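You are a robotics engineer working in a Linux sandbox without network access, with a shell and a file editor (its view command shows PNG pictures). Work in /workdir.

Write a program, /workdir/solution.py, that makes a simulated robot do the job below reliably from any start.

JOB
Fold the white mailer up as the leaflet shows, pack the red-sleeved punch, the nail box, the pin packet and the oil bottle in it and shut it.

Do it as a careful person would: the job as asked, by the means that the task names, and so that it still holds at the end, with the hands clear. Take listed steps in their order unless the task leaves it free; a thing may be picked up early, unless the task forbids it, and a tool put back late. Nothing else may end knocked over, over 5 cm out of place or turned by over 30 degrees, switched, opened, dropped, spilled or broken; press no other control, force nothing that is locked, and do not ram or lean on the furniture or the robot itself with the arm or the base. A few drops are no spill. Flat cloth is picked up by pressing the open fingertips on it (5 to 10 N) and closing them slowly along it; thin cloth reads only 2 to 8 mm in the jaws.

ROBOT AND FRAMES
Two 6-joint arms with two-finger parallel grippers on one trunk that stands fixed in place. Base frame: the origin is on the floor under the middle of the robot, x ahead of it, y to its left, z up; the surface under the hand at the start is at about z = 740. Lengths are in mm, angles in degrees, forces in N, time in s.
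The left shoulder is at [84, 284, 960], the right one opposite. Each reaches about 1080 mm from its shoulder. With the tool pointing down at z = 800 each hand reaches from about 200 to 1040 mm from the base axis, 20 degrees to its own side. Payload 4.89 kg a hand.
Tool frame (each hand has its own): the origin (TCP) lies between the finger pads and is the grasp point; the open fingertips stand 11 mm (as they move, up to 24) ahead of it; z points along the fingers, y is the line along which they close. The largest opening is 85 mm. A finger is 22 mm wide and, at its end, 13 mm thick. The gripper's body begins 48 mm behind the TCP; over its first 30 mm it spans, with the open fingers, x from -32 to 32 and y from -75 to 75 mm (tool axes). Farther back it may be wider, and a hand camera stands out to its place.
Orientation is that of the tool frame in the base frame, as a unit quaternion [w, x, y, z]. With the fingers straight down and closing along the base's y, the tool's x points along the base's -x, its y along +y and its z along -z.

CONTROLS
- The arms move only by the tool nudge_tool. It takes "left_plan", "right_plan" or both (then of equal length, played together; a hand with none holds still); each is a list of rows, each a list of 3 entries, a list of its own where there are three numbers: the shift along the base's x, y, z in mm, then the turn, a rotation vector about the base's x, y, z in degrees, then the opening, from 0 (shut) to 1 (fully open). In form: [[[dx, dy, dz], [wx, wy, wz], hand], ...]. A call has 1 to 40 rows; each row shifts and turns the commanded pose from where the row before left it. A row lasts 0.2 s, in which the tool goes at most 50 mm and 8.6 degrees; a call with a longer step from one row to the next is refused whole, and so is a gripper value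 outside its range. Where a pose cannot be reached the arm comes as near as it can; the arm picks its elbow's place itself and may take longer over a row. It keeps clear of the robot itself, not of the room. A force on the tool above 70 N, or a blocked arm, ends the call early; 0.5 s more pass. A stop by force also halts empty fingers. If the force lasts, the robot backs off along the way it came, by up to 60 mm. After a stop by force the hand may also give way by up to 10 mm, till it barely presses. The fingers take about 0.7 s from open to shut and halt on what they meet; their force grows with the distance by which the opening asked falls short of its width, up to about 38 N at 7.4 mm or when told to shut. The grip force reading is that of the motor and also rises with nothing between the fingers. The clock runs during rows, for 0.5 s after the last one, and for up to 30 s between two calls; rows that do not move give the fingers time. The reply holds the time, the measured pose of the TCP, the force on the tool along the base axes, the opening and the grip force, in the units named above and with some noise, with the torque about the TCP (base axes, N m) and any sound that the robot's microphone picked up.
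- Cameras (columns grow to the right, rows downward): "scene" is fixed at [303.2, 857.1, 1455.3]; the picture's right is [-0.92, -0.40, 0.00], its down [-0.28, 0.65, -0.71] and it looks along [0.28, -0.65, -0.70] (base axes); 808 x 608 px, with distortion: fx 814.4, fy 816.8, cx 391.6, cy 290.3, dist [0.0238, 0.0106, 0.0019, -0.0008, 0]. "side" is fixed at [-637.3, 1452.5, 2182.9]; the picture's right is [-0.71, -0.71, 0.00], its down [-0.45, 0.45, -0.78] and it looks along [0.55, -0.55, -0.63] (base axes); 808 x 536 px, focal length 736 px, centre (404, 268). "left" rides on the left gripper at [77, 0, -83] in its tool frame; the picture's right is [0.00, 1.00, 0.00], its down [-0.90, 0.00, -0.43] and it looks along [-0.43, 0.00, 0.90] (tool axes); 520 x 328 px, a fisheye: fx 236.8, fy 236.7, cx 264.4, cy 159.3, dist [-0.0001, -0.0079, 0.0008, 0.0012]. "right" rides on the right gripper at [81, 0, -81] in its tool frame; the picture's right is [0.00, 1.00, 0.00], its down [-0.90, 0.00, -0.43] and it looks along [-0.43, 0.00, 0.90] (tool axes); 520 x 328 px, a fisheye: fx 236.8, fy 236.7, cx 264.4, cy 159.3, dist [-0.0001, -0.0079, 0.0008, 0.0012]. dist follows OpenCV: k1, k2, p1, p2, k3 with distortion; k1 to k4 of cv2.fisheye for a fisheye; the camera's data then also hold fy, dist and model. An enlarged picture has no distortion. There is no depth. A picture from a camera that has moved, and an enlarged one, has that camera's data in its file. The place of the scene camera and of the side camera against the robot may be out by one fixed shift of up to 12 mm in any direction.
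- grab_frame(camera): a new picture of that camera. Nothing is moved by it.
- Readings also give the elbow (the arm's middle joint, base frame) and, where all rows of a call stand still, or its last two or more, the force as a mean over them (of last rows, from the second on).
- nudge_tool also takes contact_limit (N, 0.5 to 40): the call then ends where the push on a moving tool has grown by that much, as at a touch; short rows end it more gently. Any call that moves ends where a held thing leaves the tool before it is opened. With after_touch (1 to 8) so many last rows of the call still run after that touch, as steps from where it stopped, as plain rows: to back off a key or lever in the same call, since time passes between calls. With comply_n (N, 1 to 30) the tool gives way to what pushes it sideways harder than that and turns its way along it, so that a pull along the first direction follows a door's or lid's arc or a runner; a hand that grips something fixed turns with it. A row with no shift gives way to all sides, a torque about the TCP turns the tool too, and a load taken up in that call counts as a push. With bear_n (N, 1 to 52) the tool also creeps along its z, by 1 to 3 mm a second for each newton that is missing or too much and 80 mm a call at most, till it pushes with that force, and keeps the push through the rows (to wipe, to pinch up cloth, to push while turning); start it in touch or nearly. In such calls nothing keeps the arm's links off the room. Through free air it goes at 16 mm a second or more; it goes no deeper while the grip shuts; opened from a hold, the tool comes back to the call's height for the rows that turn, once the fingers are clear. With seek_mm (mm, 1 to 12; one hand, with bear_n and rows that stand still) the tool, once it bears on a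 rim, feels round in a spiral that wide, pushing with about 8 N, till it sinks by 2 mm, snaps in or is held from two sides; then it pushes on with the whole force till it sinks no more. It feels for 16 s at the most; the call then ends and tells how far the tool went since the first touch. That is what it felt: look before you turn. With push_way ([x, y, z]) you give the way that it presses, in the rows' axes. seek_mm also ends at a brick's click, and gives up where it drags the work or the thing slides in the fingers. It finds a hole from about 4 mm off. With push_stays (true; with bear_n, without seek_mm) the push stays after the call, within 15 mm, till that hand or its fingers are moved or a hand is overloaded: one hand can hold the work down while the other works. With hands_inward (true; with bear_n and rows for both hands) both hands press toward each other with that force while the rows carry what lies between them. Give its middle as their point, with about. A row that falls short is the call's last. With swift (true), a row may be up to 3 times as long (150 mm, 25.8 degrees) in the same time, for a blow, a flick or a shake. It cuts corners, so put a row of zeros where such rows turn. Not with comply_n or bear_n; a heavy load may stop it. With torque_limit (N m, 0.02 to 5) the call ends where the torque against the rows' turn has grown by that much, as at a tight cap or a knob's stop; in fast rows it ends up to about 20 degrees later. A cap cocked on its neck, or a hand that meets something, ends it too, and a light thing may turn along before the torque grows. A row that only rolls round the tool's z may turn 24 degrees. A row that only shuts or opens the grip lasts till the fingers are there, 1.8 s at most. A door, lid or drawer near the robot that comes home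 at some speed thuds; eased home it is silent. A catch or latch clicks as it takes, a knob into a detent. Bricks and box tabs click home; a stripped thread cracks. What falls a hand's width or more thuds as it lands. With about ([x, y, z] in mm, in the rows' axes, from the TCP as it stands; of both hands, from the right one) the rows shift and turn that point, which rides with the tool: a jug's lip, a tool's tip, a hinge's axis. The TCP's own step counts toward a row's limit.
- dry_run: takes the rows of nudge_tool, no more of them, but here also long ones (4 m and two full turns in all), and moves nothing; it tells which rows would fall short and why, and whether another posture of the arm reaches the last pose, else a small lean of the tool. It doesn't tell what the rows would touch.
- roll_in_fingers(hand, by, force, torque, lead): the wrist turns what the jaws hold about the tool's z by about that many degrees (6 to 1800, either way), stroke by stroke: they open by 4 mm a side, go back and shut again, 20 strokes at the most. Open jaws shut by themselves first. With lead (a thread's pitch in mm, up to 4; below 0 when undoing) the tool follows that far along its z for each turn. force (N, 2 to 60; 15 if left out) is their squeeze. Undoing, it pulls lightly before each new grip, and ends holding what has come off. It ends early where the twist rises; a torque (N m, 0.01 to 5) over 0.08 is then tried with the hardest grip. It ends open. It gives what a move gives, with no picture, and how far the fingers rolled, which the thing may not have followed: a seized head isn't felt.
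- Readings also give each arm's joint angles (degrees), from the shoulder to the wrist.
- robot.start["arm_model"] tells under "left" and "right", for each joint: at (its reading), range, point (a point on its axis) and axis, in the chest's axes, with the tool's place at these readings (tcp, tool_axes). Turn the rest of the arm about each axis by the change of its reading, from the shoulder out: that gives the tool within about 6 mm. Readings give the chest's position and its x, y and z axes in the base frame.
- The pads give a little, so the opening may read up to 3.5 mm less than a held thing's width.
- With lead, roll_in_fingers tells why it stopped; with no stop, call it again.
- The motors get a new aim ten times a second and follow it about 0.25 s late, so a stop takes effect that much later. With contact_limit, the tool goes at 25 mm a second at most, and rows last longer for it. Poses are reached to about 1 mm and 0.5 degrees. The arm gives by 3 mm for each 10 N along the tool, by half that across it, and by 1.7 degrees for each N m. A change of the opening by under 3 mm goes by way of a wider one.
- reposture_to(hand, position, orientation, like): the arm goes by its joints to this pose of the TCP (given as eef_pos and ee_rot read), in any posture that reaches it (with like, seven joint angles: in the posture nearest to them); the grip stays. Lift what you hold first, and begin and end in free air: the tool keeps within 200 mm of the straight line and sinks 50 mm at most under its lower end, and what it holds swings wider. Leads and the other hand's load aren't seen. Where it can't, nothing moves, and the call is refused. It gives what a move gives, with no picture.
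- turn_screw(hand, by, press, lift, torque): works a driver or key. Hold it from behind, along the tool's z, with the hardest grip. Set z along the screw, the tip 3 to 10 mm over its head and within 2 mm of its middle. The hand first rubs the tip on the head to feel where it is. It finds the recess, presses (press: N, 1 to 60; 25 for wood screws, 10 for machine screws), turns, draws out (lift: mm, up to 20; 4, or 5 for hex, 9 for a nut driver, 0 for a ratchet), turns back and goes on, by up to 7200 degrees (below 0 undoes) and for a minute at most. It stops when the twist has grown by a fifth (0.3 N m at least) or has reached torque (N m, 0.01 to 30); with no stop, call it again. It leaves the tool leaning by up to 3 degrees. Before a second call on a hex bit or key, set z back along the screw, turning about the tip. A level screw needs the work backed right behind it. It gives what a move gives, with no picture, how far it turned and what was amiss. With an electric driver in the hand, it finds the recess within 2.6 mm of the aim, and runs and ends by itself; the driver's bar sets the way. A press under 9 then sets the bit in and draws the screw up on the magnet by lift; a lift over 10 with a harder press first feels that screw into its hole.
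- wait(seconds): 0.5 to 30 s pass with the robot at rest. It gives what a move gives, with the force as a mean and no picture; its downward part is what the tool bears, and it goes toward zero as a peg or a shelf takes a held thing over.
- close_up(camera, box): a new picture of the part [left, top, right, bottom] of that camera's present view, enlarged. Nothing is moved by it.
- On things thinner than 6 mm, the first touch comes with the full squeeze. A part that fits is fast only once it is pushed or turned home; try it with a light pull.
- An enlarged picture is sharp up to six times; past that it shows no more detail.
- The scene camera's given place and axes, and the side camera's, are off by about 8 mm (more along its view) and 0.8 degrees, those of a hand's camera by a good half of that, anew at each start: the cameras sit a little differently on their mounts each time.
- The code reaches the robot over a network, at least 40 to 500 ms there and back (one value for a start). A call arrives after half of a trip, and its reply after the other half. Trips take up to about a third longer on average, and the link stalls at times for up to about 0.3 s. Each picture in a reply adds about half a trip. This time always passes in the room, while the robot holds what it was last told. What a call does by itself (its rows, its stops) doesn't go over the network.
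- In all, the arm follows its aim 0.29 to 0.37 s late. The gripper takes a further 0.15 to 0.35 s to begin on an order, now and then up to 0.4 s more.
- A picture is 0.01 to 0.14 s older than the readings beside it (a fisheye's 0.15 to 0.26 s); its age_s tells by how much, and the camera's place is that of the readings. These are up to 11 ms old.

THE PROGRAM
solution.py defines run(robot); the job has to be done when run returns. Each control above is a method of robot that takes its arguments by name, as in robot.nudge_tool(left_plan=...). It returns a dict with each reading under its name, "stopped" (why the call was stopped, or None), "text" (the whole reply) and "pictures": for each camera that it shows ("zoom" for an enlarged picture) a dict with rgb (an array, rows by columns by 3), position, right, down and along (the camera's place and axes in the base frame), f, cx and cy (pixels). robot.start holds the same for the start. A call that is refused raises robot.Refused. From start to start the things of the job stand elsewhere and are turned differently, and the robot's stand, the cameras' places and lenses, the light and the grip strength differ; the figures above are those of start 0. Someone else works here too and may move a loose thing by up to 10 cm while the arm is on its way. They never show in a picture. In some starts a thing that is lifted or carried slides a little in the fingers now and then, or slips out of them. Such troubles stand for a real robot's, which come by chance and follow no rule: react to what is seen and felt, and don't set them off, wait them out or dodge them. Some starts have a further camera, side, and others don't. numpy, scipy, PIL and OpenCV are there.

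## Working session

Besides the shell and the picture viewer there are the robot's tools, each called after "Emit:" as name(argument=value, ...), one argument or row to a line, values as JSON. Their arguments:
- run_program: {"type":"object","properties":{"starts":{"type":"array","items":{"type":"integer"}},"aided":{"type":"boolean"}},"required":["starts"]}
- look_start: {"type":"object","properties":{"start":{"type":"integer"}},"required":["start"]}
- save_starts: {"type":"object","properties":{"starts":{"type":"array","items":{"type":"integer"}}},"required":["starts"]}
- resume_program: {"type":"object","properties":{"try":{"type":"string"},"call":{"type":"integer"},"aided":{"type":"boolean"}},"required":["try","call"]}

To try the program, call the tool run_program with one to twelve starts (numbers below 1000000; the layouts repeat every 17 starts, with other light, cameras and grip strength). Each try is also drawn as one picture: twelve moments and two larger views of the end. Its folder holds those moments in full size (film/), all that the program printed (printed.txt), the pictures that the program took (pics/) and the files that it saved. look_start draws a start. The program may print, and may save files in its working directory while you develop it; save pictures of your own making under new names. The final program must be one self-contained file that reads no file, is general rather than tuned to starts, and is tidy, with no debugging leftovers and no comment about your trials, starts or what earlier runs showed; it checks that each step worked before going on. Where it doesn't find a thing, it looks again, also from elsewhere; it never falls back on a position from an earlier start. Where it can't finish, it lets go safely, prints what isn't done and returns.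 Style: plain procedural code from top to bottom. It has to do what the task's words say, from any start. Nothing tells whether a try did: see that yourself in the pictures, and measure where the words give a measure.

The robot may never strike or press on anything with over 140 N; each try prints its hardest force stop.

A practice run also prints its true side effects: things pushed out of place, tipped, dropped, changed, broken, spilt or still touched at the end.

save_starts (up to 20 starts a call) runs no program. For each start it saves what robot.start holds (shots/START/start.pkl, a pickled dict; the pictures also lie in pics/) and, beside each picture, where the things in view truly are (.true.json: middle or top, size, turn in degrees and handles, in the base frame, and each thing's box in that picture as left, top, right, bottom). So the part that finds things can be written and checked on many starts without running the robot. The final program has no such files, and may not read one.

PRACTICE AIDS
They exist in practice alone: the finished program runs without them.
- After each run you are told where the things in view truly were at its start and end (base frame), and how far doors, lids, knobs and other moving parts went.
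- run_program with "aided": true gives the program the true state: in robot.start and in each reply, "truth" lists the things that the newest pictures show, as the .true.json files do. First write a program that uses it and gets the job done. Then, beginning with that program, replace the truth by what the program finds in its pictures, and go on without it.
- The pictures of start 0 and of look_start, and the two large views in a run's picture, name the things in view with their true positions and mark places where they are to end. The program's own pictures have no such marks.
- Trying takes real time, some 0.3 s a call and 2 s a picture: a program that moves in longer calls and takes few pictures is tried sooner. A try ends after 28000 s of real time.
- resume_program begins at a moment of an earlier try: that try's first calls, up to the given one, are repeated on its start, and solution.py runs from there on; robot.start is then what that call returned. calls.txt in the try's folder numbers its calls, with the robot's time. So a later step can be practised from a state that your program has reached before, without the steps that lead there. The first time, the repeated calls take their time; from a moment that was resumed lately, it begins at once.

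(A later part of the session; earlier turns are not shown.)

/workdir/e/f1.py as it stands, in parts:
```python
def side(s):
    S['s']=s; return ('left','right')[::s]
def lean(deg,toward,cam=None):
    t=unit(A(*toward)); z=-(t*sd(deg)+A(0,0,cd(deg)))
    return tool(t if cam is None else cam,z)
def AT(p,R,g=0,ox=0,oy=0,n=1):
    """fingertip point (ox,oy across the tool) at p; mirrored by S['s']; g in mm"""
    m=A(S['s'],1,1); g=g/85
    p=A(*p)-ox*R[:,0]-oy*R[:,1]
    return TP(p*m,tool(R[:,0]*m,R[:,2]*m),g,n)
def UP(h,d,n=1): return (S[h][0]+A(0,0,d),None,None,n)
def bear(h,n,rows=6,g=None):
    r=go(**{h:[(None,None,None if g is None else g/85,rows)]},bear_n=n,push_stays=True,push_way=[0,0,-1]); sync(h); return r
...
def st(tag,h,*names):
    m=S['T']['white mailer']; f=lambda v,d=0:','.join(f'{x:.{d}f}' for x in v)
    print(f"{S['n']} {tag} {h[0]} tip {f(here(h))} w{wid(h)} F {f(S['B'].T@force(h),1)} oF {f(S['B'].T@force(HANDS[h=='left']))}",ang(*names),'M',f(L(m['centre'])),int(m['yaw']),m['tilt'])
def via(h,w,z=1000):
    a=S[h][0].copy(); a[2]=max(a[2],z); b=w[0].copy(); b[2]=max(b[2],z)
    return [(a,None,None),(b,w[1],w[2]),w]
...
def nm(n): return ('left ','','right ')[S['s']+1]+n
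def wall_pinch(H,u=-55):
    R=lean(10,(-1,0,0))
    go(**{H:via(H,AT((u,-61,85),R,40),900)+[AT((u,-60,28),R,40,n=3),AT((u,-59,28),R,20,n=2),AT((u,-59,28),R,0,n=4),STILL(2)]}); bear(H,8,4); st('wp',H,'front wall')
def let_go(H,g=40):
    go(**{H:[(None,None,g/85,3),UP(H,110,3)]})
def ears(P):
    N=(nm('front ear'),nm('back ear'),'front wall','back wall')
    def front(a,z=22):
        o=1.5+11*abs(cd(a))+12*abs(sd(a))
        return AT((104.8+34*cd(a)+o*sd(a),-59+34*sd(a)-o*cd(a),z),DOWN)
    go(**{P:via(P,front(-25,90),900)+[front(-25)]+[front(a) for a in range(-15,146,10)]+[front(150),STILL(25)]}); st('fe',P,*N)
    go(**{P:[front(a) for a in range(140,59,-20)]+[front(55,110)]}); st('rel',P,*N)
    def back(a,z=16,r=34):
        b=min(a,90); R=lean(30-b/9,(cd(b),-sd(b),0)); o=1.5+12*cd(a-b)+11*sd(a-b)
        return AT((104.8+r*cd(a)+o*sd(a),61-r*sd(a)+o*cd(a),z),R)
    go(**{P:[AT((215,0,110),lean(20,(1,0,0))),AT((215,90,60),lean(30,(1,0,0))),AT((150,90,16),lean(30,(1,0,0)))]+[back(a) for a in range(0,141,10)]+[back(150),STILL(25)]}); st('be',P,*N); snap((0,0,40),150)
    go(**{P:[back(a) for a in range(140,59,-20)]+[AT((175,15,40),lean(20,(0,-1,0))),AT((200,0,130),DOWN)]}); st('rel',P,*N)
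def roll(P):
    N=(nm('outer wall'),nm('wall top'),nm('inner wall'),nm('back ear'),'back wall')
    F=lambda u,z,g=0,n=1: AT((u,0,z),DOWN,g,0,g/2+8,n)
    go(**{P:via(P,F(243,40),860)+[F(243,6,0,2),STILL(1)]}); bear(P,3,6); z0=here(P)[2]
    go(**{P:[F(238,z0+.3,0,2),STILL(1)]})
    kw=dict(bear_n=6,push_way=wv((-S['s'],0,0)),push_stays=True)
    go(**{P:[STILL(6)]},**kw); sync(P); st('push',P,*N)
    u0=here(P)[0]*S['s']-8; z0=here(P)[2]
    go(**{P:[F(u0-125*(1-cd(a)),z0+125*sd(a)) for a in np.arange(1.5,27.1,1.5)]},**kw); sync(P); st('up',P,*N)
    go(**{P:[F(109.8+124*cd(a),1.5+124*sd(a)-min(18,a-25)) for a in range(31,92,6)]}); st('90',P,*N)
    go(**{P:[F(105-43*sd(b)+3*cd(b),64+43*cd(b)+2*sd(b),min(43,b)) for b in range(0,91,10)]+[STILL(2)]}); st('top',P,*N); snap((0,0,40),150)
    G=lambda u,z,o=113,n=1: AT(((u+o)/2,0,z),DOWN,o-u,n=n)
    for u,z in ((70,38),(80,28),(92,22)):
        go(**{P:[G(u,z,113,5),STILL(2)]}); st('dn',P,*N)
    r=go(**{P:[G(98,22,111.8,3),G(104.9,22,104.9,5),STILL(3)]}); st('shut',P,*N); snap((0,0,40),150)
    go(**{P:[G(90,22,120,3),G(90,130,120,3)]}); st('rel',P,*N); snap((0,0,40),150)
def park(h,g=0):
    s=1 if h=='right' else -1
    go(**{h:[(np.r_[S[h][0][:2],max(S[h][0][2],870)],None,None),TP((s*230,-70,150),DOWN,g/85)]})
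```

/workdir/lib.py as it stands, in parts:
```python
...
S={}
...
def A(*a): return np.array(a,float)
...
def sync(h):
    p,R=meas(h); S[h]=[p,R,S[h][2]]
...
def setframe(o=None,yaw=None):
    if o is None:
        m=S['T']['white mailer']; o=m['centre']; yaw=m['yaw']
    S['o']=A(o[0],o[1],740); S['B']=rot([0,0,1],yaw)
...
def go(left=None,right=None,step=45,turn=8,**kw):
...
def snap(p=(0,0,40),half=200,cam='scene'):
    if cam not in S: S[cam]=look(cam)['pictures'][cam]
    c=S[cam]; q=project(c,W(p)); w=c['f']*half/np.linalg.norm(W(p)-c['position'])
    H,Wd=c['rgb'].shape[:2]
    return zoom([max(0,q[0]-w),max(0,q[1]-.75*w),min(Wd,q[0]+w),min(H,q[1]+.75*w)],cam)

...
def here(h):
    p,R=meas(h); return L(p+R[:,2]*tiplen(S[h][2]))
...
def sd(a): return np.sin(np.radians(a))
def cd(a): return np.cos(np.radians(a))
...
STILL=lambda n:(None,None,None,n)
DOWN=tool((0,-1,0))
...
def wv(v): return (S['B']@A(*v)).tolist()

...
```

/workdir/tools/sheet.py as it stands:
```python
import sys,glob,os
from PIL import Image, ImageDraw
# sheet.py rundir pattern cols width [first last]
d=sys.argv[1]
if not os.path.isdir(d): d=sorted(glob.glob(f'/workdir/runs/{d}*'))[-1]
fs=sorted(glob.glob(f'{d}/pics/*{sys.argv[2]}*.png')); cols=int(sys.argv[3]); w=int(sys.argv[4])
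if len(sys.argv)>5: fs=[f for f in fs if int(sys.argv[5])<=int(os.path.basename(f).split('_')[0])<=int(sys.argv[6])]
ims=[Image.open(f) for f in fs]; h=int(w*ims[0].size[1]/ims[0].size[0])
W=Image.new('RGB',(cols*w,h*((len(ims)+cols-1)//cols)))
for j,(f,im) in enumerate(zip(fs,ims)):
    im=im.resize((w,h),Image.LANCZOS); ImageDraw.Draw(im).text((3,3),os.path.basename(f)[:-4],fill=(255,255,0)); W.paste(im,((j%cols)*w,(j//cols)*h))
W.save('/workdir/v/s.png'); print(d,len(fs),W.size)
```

Emit:
resume_program(
  try="027_start13",
  call=19,
  aided=true,
)

```text
start 13: the program ran to its end; ended at 249 s after 51 calls; force stops 0; side effects: set box front is still touched; picture: runs/028_start13/film.png
truly, at the start (base frame, mm): white mailer middle [678.0, -26.0, 741.0], turned -70.0 degrees; red-sleeved punch middle [560.0, -279.0, 762.0], turned -135.0 degrees; white mailer inside top [682.0, -25.0, 743.0], turned -70.0 degrees; nail box middle [677.0, 343.0, 751.0], turned 31.0 degrees; pin packet middle [753.0, 247.0, 749.0], turned 126.0 degrees; oil bottle middle [860.0, 235.0, 749.0], turned 138.0 degrees; white mailer front wall middle [594.0, -57.0, 741.0], turned to 0.0 degrees (shut 90.0, open 0.0); white mailer right front ear middle [640.0, -179.0, 741.0], turned to -0.0 degrees (shut 90.0, open 0.0); punch rest middle [560.0, -279.0, 745.0], turned -135.0 degrees; white mailer right outer wall middle [726.0, -156.0, 741.0], turned to -0.0 degrees (shut 90.0, open 0.0); white mailer left front ear middle [550.0, 67.0, 741.0], turned to -0.0 degrees (shut 90.0, open 0.0); white mailer right wall top middle [738.0, -188.0, 741.0], turned to 0.0 degrees (shut 90.0, open 0.0); white mailer right inner wall middle [749.0, -220.0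, 741.0], turned to 0.0 degrees (shut 90.0, open 0.0); leaflet middle [934.0, 509.0, 873.0], turned -91.0 degrees; white mailer left outer wall middle [630.0, 105.0, 741.0], turned to -0.0 degrees (shut 90.0, open 0.0); white mailer back wall middle [762.0, 5.0, 741.0], turned to -0.0 degrees (shut 90.0, open 0.0)
truly, at the end (base frame, mm): white mailer middle [582.0, 51.0, 742.0], turned -89.0 degrees; red-sleeved punch middle [560.0, -279.0, 762.0], turned -135.0 degrees; white mailer inside top [586.0, 51.0, 743.0], turned -89.0 degrees; nail box middle [677.0, 343.0, 751.0], turned 31.0 degrees; pin packet middle [753.0, 247.0, 749.0], turned 126.0 degrees; oil bottle middle [860.0, 235.0, 749.0], turned 138.0 degrees; white mailer front wall middle [523.0, 50.0, 772.0], turned to 89.9 degrees (shut 90.0, open 0.0); white mailer right front ear middle [528.0, -81.0, 771.0], turned to 7.3 degrees (shut 90.0, open 0.0); white mailer left lid wing middle [662.0, 172.0, 859.0], turned to 1.1 degrees (shut 90.0, open 0.0); white mailer right outer wall middle [584.0, -88.0, 742.0], turned to 0.1 degrees (shut 90.0, open 0.0); white mailer right back ear middle [625.0, -64.0, 775.0], turned to 65.1 degrees (shut 90.0, open 0.0); white mailer left back ear middle [621.0, 167.0, 775.0], turned to 66.5 degrees (shut 90.0, open 0.0); white mailer lid middle [664.0, 52.0, 858.0], turned to 0.3 degrees (shut 90.0, open 0.0); white mailer back wall middle [647.0, 52.0, 772.0], turned to 78.6 degrees (shut 90.0, open 0.0); white mailer left front ear middle [527.0, 181.0, 771.0], turned to 13.2 degrees (shut 90.0, open 0.0); white mailer right wall top middle [585.0, -122.0, 742.0], turned to 0.0 degrees (shut 90.0, open 0.0)
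truly, parts that move: white mailer front wall turns from 90 (shut) to 0 (open) degrees: 0 at the start, 0 to 0 on the way, 0 at the end; white mailer right front ear turns from 90 (shut) to 0 (open) degrees: -0 at the start, -0 to -0 on the way, -0 at the end; white mailer right outer wall turns from 90 (shut) to 0 (open) degrees: -0 at the start, -0 to -0 on the way, -0 at the end; white mailer left front ear turns from 90 (shut) to 0 (open) degrees: -0 at the start, -0 to -0 on the way, -0 at the end; white mailer right wall top turns from 90 (shut) to 0 (open) degrees: 0 at the start, 0 to 0 on the way, 0 at the end; white mailer right inner wall turns from 90 (shut) to 0 (open) degrees: 0 at the start, 0 to 0 on the way, 0 at the end; white mailer left outer wall turns from 90 (shut) to 0 (open) degrees: -0 at the start, -0 to -0 on the way, -0 at the end; white mailer back wall turns from 90 (shut) to 0 (open) degrees: -0 at the start, -0 to -0 on the way, 0 at the end
```

```bash
cd /workdir && ./lg; python3 tools/sheet.py 028 '*zoom' 4 480
```

```text
028_start13 08:17
2 hold l tip -193,1,4 w85.8 F 0.7,-7.3,29.5 oF -1,0,-0  M 0,0,2 -91 0
3 b90 r tip 78,72,187 w0.0 F 0.1,0.6,-0.1 oF 1,-6,29 bw=29.6? l=7.7 tf=1.0 M 0,0,6 -91 2
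6 b147 r tip -31,14,35 w0.0 F 0.6,0.2,7.9 oF -0,-5,30 bw=144.7 l=3.3 tf=1.3 M 0,0,1 -91 0
9 rel r tip 68,121,287 w0.0 F 0.5,0.4,0.1 oF 0,-5,30 bw=83.5 l=1.2 tf=1.3 M 0,0,2 -91 0
10 at r tip -69,-122,17 w0.0 F 0.3,-3.5,1.6 oF 0,-5,31 fw=32.2 M -0,1,2 -91 0
11 f120 r tip -69,-48,44 w0.0 F 0.5,-4.9,-1.0 oF 0,-3,30 fw=118.7 M -0,2,2 -90 0
12 f150 r tip -71,-28,31 w0.0 F -0.4,-5.4,7.3 oF -0,-3,30 fw=144.5 M -0,4,1 -90 0
13 rel r tip 1,-109,149 w0.0 F -0.2,-0.4,-0.3 oF -0,-1,30 fw=84.6 bw=83.2? l=1.2 tf=1.2 M -0,4,2 -90 0
15 end l tip -194,1,114 w84.7 F 0.2,0.4,-0.5 oF -1,1,-0 fw=84.6? bw=83.2? l=1.2? tf=1.2? M -0,4,1 -90 0
18 wp l tip -55,-59,12 w2.8 F -0.0,-2.2,8.6 oF 0,-0,0 fw=89.9 M 0,0,1 -90 0
20 fe r tip 86,-26,22 w0.0 F 3.7,-3.7,3.0 oF -6,4,9 rfe=0.6 rbe=0.0? fw=92.8 bw=78.7 M -24,15,2 -72 0
21 rel r tip 139,-39,107 w0.0 F -0.5,0.1,-0.6 oF -1,-1,7 rfe=7.3 rbe=0.0? fw=89.9 bw=76.8 M -1,0,2 -89 0
23 be r tip 86,31,15 w0.0 F 9.2,3.0,0.0 oF -8,-1,9 rfe=7.3 rbe=127.5 fw=92.1 bw=91.0 M -7,3,3 -86 2
25 rel r tip 201,2,130 w0.0 F 0.3,-0.4,-0.8 oF -2,-2,6 rfe=7.3 rbe=65.1 fw=90.0 bw=82.6 M -2,0,1 -89 0
29 wp r tip 45,-57,23 w2.9 F 0.4,-0.2,12.1 oF -1,0,-1 fw=89.8 M 1,2,1 -89 0
31 fe l tip -83,-29,21 w0.0 F -6.0,-1.6,8.8 oF 12,2,6 lfe=8.4 lbe=-6.8? fw=92.9 bw=79.5 M 26,11,2 -108 0
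32 rel l tip -136,-42,102 w0.0 F 0.1,0.1,-0.2 oF 3,1,5 lfe=13.2 lbe=-6.8? fw=90.1 bw=77.7 M 2,-0,1 -90 0
34 be l tip -83,27,13 w0.0 F -0.9,0.5,0.1 oF 1,-1,8 lfe=13.2 lbe=142.8 fw=90.1 bw=80.3 M 1,-0,1 -89 0
36 rel l tip -201,-1,125 w0.0 F 0.3,-0.0,0.3 oF 1,-2,11 lfe=13.2 lbe=70.8 fw=90.1 bw=79.4 M 1,-0,1 -89 0
40 push l tip -246,0,1 w0.0 F -5.2,-1.0,3.9 oF 3,-1,9 low=0.0 lwt=-0.4 liw=0.5 lbe=70.8 bw=79.4 M 0,0,1 -89 0
41 up l tip -217,-1,56 w0.0 F -0.2,0.0,0.5 oF 2,-0,9 low=0.2 lwt=-0.3 liw=-0.1 lbe=70.8 bw=79.4 M 0,0,1 -89 0
42 90 l tip -115,-0,104 w0.0 F -1.0,0.3,0.6 oF 0,-1,8 low=0.2 lwt=-0.3 liw=-0.1? lbe=70.8 bw=79.4 M 0,0,2 -89 0
43 top l tip -92,1,63 w42.9 F -0.6,-0.9,1.3 oF 1,-1,5 low=0.2 lwt=-0.3 liw=-0.1? lbe=70.8 bw=79.4 M 0,0,1 -89 0
45 dn l tip -90,1,36 w42.9 F -0.0,-0.1,-0.5 oF -1,-1,10 low=0.2 lwt=-0.3 liw=-0.1? lbe=70.7 bw=79.4 M 0,0,2 -89 0
46 dn l tip -96,1,27 w32.6 F 0.1,0.5,-0.4 oF 0,1,9 low=0.2 lwt=-0.3 liw=-0.1 lbe=67.5 bw=79.4 M 0,0,2 -89 0
47 dn l tip -100,1,22 w21.0 F -0.2,0.4,0.2 oF 0,1,8 low=0.2 lwt=-0.3 liw=-0.1 lbe=67.2 bw=79.4 M 0,0,1 -89 0
48 shut l tip -104,0,22 w0.1 F -0.2,0.0,-1.1 oF -0,2,7 low=0.2 lwt=-0.3 liw=-0.1 lbe=66.5 bw=79.4? M 0,0,1 -89 0
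50 rel l tip -101,2,128 w30.3 F 0.2,-0.9,-0.4 oF 2,-2,8 low=0.2? lwt=-0.3? liw=-0.1? lbe=66.5 bw=78.6 M 0,0,1 -89 0
/workdir/runs/028_start13 7 (1920, 722)
```

View /workdir/v/s.png

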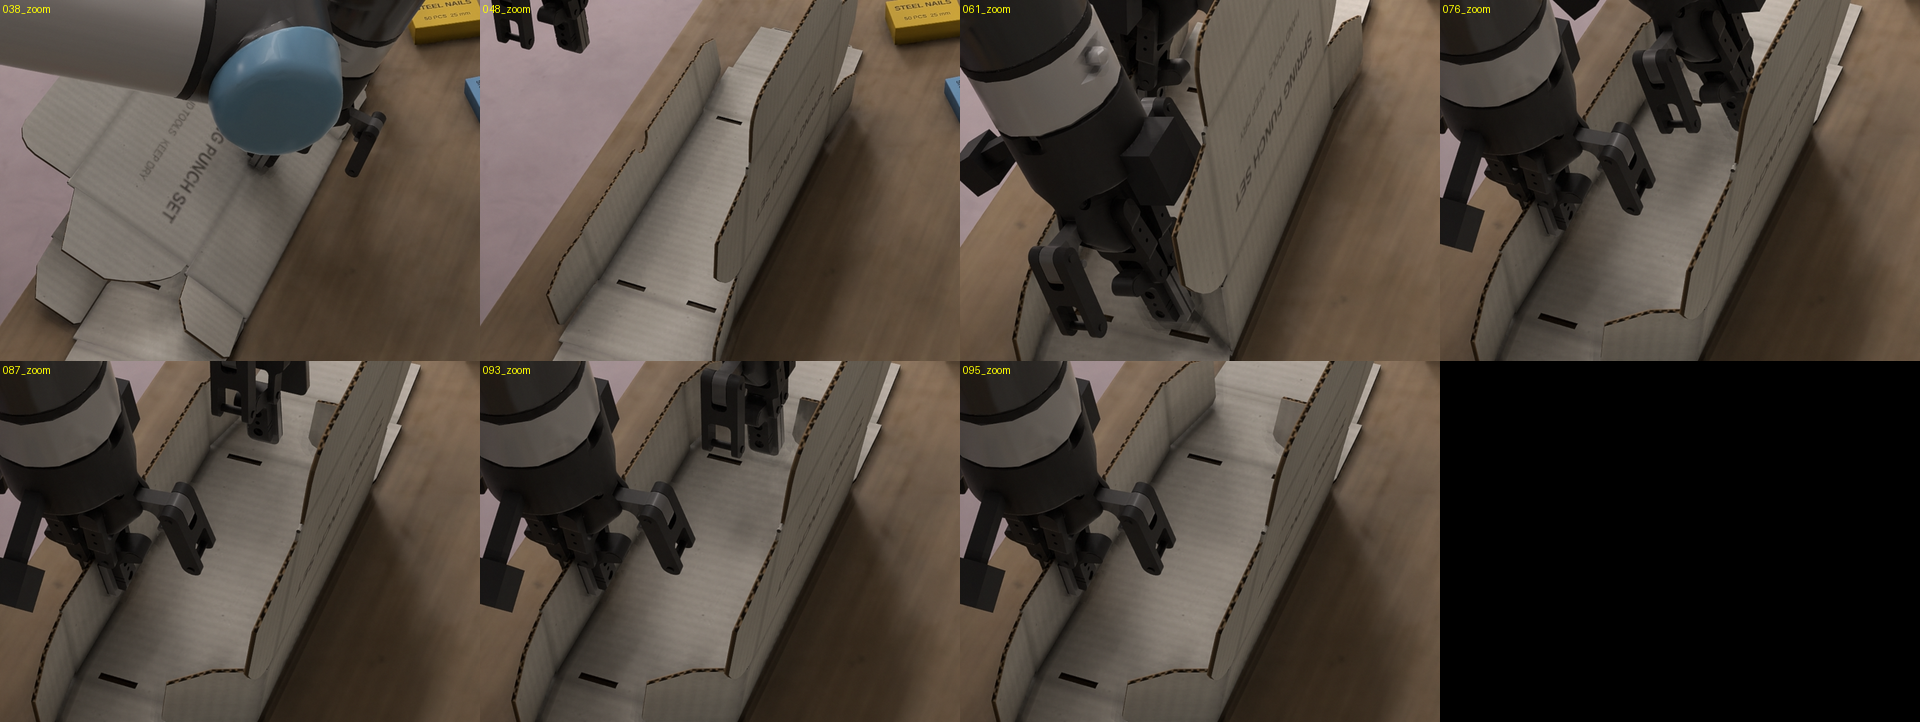

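```bash
cd /workdir
python3 - <<'E'
s=open('e/f1.py').read()
old=s[s.index("def wall_pinch"):s.index("def park")]
new='''def wall_pinch(H,u=-55):
    R=lean(8,(-1,0,0))
    go(**{H:via(H,AT((u,-62,85),R,40),900)+[AT((u,-61,30),R,40,n=3),AT((u,-59.5,9),R,12,11,n=4),AT((u,-59,6),R,0,11,n=4),STILL(1)]}); bear(H,20,5); st('wp',H,'front wall')
def let_go(H,g=30):
    go(**{H:[UP(H,3),(None,None,g/85,3),UP(H,110,3)]})
def ears(P):
    N=(nm('front ear'),nm('back ear'),'front wall','back wall')
    def front(a,z=24):
        r=45 if a<=90 else 38; k=np.clip((90-a)/10,-1,1)
        return AT((104.8+r*cd(a)+1.5*sd(a)+13,-59+r*sd(a)-1.5*cd(a)-11*k-(8 if 80<a<100 else 0),z),DOWN)
    go(**{P:via(P,front(-20,90),900)+[front(-20)]+[front(a) for a in range(-10,61,10)]}); st('fe60',P,*N)
    go(**{P:[front(a) for a in range(70,146,10)]+[front(148),STILL(25)]}); st('fe',P,*N)
    go(**{P:[front(a) for a in range(140,59,-20)]+[front(50,110)]}); st('rel',P,*N)
    def back(a,z=24):
        b=min(a+15,90); R=lean(30-b/9,(cd(b),-sd(b),0)); r=46 if a<=90 else 38; k=np.clip((90-a)/10,-1,1)
        c=A(104.8+r*cd(a)+1.5*sd(a),61.5-r*sd(a)+1.5*cd(a),z)+13*A(sd(b),cd(b),0)-(11*k+(8 if 80<a<100 else 0))*A(cd(b),-sd(b),0)
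        return AT(c,R)
    go(**{P:[AT((215,0,110),lean(20,(1,0,0))),AT((215,95,60),lean(30,(1,0,0))),AT((155,95,24),lean(30,(1,0,0)))]+[back(a) for a in range(0,61,10)]}); st('be60',P,*N)
    go(**{P:[back(a) for a in range(70,141,10)]+[back(150),STILL(25)]}); st('be',P,*N); snap((0,0,40),150)
    go(**{P:[back(a) for a in range(140,59,-20)]+[AT((175,15,40),lean(20,(0,-1,0))),AT((200,0,130),DOWN)]}); st('rel',P,*N)
def lift_side(P):
    N=(nm('outer wall'),nm('wall top'),nm('inner wall'),nm('back ear'),'back wall')
    R=lean(0,(1,0,0)); F=lambda u,z,n=1: AT((u,0,z),R,0,-11,0,n)
    go(**{P:via(P,F(244,40),860)+[F(244,6,2),STILL(1)]}); bear(P,3,6); z0=here(P)[2]
    go(**{P:[F(244,z0+.8),F(238,z0+.8,2),STILL(1)]})
    kw=dict(bear_n=6,push_way=wv((-S['s'],0,0)),push_stays=True)
    go(**{P:[STILL(6)]},**kw); sync(P); st('push',P,*N)
    u0=here(P)[0]*S['s']-11; z0=here(P)[2]
    go(**{P:[F(u0-125*(1-cd(a)),z0+125*sd(a)) for a in np.arange(1.5,27.1,1.5)]},**kw); sync(P); st('up',P,*N)
    go(**{P:[F(109.8+124*cd(a),1.5+124*sd(a)-min(18,a-25)) for a in range(31,62,6)]}); st('60',P,*N)
    if S['T'][N[0]]['now']<30: raise Abort
    go(**{P:[AT((109.8+124*cd(60)+15,0,91),lean(0,(1,-1,0))),AT((109.8+124*cd(60)+13,0,91),DOWN)]})
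def roll(P):
    N=(nm('outer wall'),nm('wall top'),nm('inner wall'),nm('front ear'),nm('back ear'),'back wall')
    F=lambda u,z,g=0,n=1: AT((u,0,z),DOWN,g,0,g/2+13,n)
    go(**{P:[F(109.8+124*cd(a),1.5+124*sd(a)-18) for a in range(60,91,6)]}); st('90',P,*N)
    go(**{P:[F(105-41*sd(b)+3*cd(b),64+43*cd(b)+2*sd(b),min(38,b)) for b in range(0,91,10)]+[STILL(2)]}); st('top',P,*N); snap((0,0,40),150)
    G=lambda u,z,o=113,n=1: AT(((u+o)/2,0,z),DOWN,o-u,n=n)
    for u,z in ((74,42),(82,28),(92,22)):
        go(**{P:[G(u,z,113,5),STILL(2)]}); st('dn',P,*N)
    r=go(**{P:[G(98,22,111.8,3),G(104.9,22,104.9,5),STILL(3)]}); st('shut',P,*N); snap((0,0,40),150)
    go(**{P:[G(90,22,120,3),G(90,130,120,3)]}); st('rel',P,*N); snap((0,0,40),150)
'''
s=s.replace(old,new); open('e/f1.py','w').write(s)
E
cat > e/r1.py <<'E'
def main():
    setframe(); H,P=side(1)
    wall_pinch(H); setframe(); ears(P); let_go(H); park(H)
    H,P=side(-1); setframe(); wall_pinch(H,-45); setframe(); ears(P); setframe(); lift_side(P); roll(P)
E
./mk e/f1.py e/r1.py; python3 tools/mock.py 'park("right"); main()' 575,50,1 560,-40,1; sed -n 33,38p runs/028*/calls.txt
```

```text
33 113.6 s nudge_tool
34 113.8 s close_up
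35 116.2 s nudge_tool
36 126.2 s nudge_tool
37 127.7 s nudge_tool
38 136.5 s nudge_toolTraceback (most recent call last):
  File "/workdir/tools/mock.py", line 51, in <module>
    exec(sys.argv[1],G); print('==',code,r.n,'calls')
    ~~~~^^^^^^^^^^^^^^^
  File "<string>", line 1, in <module>
  File "<string>", line 293, in main
  File "<string>", line 275, in lift_side
KeyError: 'left outer wall'
```

```bash
cd /workdir && ls && cat lib.py
```

```text
__pycache__
e
lg
lib.py
mk
pics
runs
shots
solution.py
start0
tools
v
import re
import numpy as np
from scipy.spatial.transform import Rotation as Rot
HANDS=('left','right')
S={}
class Abort(Exception): pass
def A(*a): return np.array(a,float)
def unit(v): v=np.asarray(v,float); return v/np.linalg.norm(v)
def rot(axis,deg): return Rot.from_rotvec(unit(axis)*np.radians(deg)).as_matrix()
def qmat(q): return Rot.from_quat([q[1],q[2],q[3],q[0]]).as_matrix()
def meas(h):
    r=S['r']; return np.array(r[h+'_eef_pos'],float),qmat(r[h+'_ee_rot'])
def force(h): return np.array(S['r'][h+'_contact_force'],float)
def sync(h):
    p,R=meas(h); S[h]=[p,R,S[h][2]]
def init(robot):
    S['robot']=robot; S['r']=robot.start; S['T']={}; S['n']=0
    for h in HANDS:
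        S[h]=[0,0,robot.start[h+'_width']/85]; sync(h)
        S[h][2]=min(1,max(0,S[h][2]))
    note(robot.start)
def note(r):
    for t in r.get('truth',[]) or []:
        S['T'][t['name'].replace('white mailer ','')]=dict(t,t=r.get('t'))
def setframe(o=None,yaw=None):
    if o is None:
        m=S['T']['white mailer']; o=m['centre']; yaw=m['yaw']
    S['o']=A(o[0],o[1],740); S['B']=rot([0,0,1],yaw)
def W(p): return S['o']+S['B']@np.asarray(p,float)
def L(p): return S['B'].T@(np.asarray(p,float)-S['o'])
def tool(cam,z=(0,0,-1)):
    z=unit(z); x=np.asarray(cam,float); x=unit(x-z*(x@z)); return np.stack([x,np.cross(z,x),z],1)
def tiplen(g):
    return np.sqrt(57.2**2-(g*42.5-5.7)**2)-32.8
def swing(z):
    a=np.cross((0,0,-1),z); s=np.linalg.norm(a)
    return np.eye(3) if s<1e-9 else Rot.from_rotvec(a/s*np.arctan2(s,-z[2])).as_matrix()
def split(R):
    """lean (rotation vector) and roll (degrees from camera-toward-robot)"""
    Sw=swing(R[:,2]); x=Sw.T@R[:,0]
    return Rot.from_matrix(Sw).as_rotvec(),np.degrees(np.arctan2(-x[1],-x[0]))
def join(l,a): return Rot.from_rotvec(l).as_matrix()@rot((0,0,1),a)@np.diag([-1.,1,-1])
def poses(h,way,step,turn):
    p,R,g=S[h]; out=[]; mid={'left':-25,'right':25}[h]
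    for w in way:
        q=p if w[0] is None else np.asarray(w[0],float); Q=R if w[1] is None else w[1]; k=g if w[2] is None else w[2]
        (l0,a0),(l1,a1)=split(R),split(Q); a0=(a0-mid+180)%360-180+mid; a1=(a1-mid+180)%360-180+mid
        n=int(max(w[3] if len(w)>3 else 1,np.ceil(np.linalg.norm(q-p)/step)))
        while True:
            Rs=[join(l0+(l1-l0)*i/n,a0+(a1-a0)*i/n) for i in range(n+1)]
            m=np.degrees(Rot.from_matrix([b@a.T for a,b in zip(Rs,Rs[1:])]).magnitude().max())
            if m<=turn: break
            n=max(n+1,int(n*m/turn))
        for i in range(1,n+1): out.append([p+(q-p)*i/n,Rs[i],g+(k-g)*i/n])
        p,R,g=q,Q,k
    return out
def torows(h,ps):
    p,R,g=S[h]; out=[]
    for q,Q,k in ps:
        out.append([(q-p).tolist(),np.degrees(Rot.from_matrix(Q@R.T).as_rotvec()).tolist(),float(min(1,max(0,k)))]); p,R=q,Q
    return out
def go(left=None,right=None,step=45,turn=8,**kw):
    P={h:poses(h,w,step,turn) for h,w in (('left',left),('right',right)) if w}
    n=max(len(p) for p in P.values())
    for h in P: P[h]+=[P[h][-1]]*(n-len(P[h]))
    while n:
        k=min(n,40)
        r=S['robot'].nudge_tool(**{h+'_plan':torows(h,p[:k]) for h,p in P.items()},**kw)
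        S['r']=r; note(r); S['n']+=1
        for l in r['text'].split('\n'):
            if not re.match(r"(t:|(left|right)(_| joints allow)|chest|stops so far|stopped|$)",l): print('   TXT',S['n'],l[:220])
        if 'out of reach' in r['text'] or 'passed its limit' in str(r['stopped']): print(r['stopped']); snap(); raise Abort
        if r['stopped']:
            k=min(k,int(re.search(r'row (\d+)',r['stopped']).group(1)))
            for h in P: S[h][2]=P[h][k-1][2]; sync(h)
            if 'held thing' not in r['stopped']:
                print('   STOP',S['n'],str(r['stopped'])[11:70]); return r
            P={h:poses(h,[p[k-1]],step,turn)+p[k:] for h,p in P.items()}
            n=max(len(p) for p in P.values())
            for h in P: P[h]=[P[h][0]]*(n-len(P[h]))+P[h]
            continue
        for h in P: S[h]=list(P[h][k-1]); P[h]=P[h][k:]
        n-=k
    return r
def TP(p,R,g,n=1):
    """waypoint: fingertip middle at p, orientation R (both blank frame)"""
    R=S['B']@R
    return (W(p)-R[:,2]*tiplen(g),R,g,n)
def look(cam='scene'):
    r=S['robot'].grab_frame(camera=cam); note(r); S['n']+=1; return r
def zoom(box,cam='scene'):
    r=S['robot'].close_up(camera=cam,box=[int(b) for b in box]); note(r); S['n']+=1; return r
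def show(tag,names=()):
    s=f"{S['n']:3d} {tag:10s} t={S['r']['t']:.0f}"
    for h in HANDS:
        p,R=meas(h); g=S['r'][h+'_width']
        s+=f" |{h[0]} tip{np.round(L(p+R[:,2]*tiplen(g/85)),1).tolist()} F{np.round(S['B'].T@force(h),1).tolist()} w{g}"
    print(s)
    if names: print('       ',{n:(S['T'][n]['now'] if S['T'][n]['t']==S['r']['t'] else str(S['T'][n]['now'])+'?') for n in names if n in S['T']})
def project(c,P):
    P=np.asarray(P,float); d=P-c['position']
    x=d@c['right']; y=d@c['down']; z=d@c['along']
    f=c['f']; fy=c.get('fy',f); m=c.get('model')
    if m=='fisheye':
        r=np.hypot(x,y)+1e-9; th=np.arctan2(r,z); k=c['dist']; t2=th*th
        td=th*(1+t2*(k[0]+t2*(k[1]+t2*(k[2]+t2*k[3]))))
        a=x/r*td; b=y/r*td
    else:
        z=np.maximum(z,1e-3); a=x/z; b=y/z
        if 'dist' in c:
            k1,k2,p1,p2,k3=c['dist']; r2=np.minimum(a*a+b*b,2); s=1+r2*(k1+r2*(k2+r2*k3))
            a,b=a*s+2*p1*a*b+p2*(r2+2*a*a), b*s+p1*(r2+2*b*b)+2*p2*a*b
    return np.stack([a*f+c['cx'],b*fy+c['cy']],-1)
def snap(p=(0,0,40),half=200,cam='scene'):
    if cam not in S: S[cam]=look(cam)['pictures'][cam]
    c=S[cam]; q=project(c,W(p)); w=c['f']*half/np.linalg.norm(W(p)-c['position'])
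    H,Wd=c['rgb'].shape[:2]
    return zoom([max(0,q[0]-w),max(0,q[1]-.75*w),min(Wd,q[0]+w),min(H,q[1]+.75*w)],cam)

def hold(h,p,R,g=0,n=15):
    go(**{h:[TP(A(*p)+A(0,0,40),R,g),TP(A(*p)+A(0,0,6),R,g,2)]})
    r=go(**{h:[(None,None,None,4)]},bear_n=n,push_stays=True); sync(h); return r
def here(h):
    p,R=meas(h); return L(p+R[:,2]*tiplen(S[h][2]))
def ang(*names):
    return ' '.join(f"{''.join(w[0] for w in n.split())}={S['T'][n]['now']}{'' if S['T'][n]['t']==S['r']['t'] else '?'}" for n in names if n in S['T'])
def brief(tag,h,*names):
    m=S['T']['white mailer']
    f=lambda v,d=1:','.join(f'{x:.{d}f}' for x in v)
    print(f"{S['n']} {tag} {h[0]} tip {f(here(h))} F {f(S['B'].T@force(h))} oF {f(S['B'].T@force(HANDS[h=='left']),0)}",ang(*names),'M',f(L(m['centre']),0),int(m['yaw']),m['tilt'])
def print(*a):
    with open('log.txt','a') as f: f.write(' '.join(str(x) for x in a)+'\n')
def tail(r): print('      ',[l[:200] for l in r['text'].split('\n') if not l.startswith(('t:','left','right','chest'))])

def drag_to(h,xy):
    D=tool((0,-1,0))
    for i in range(6):
        setframe(); d=A(xy[0],xy[1],740)-S['o']
        if np.linalg.norm(d)<5: break
        d=S['B'].T@d*2; d*=min(1,110/np.linalg.norm(d))
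        a=A(0,30,0)-d/2
        go(**{h:[TP(a+A(0,0,40),D,0,2),TP(a+A(0,0,9),D,0,2),(None,None,None,2)]})
        go(**{h:[(None,None,None,6)]},bear_n=14,push_stays=True); sync(h)
        go(**{h:[(S[h][0]+S['B']@d,None,None,8)]},bear_n=14,push_stays=True); sync(h)
        go(**{h:[(S[h][0]+A(0,0,40),None,None,2)]})
    setframe()
def sd(a): return np.sin(np.radians(a))
def cd(a): return np.cos(np.radians(a))
def PT(p,R,g,ox=0,oy=0,n=1):
    return TP(A(*p)-ox*R[:,0]-oy*R[:,1],R,g,n)
STILL=lambda n:(None,None,None,n)
DOWN=tool((0,-1,0))
def press(h,p,R,g=0,n=22,up=60):
    go(**{h:[TP(A(*p)+A(0,0,up),R,g,2),TP(A(*p)+A(0,0,5),R,g,3),STILL(2)]})
    go(**{h:[STILL(7)]},bear_n=n,push_stays=True,push_way=[0,0,-1]); sync(h)
def rise(h,d=60):
    sync(h); go(**{h:[(S[h][0]+A(0,0,6),None,None,1),(S[h][0]+A(0,0,d),None,None,1)]})
def wv(v): return (S['B']@A(*v)).tolist()

def dry(tag,left=None,right=None):
    P={h:poses(h,w,60,15) for h,w in (('left',left),('right',right)) if w}
    n=max(len(p) for p in P.values())
    for h in P: P[h]+=[P[h][-1]]*(n-len(P[h]))
    r=S['robot'].dry_run(**{h+'_plan':torows(h,p) for h,p in P.items()})
    print(tag,r['text'][:400].replace('\n',' | '))

def run(robot):
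    init(robot)
    try: main()
    except Abort: print('ABORT',S['n'])
```

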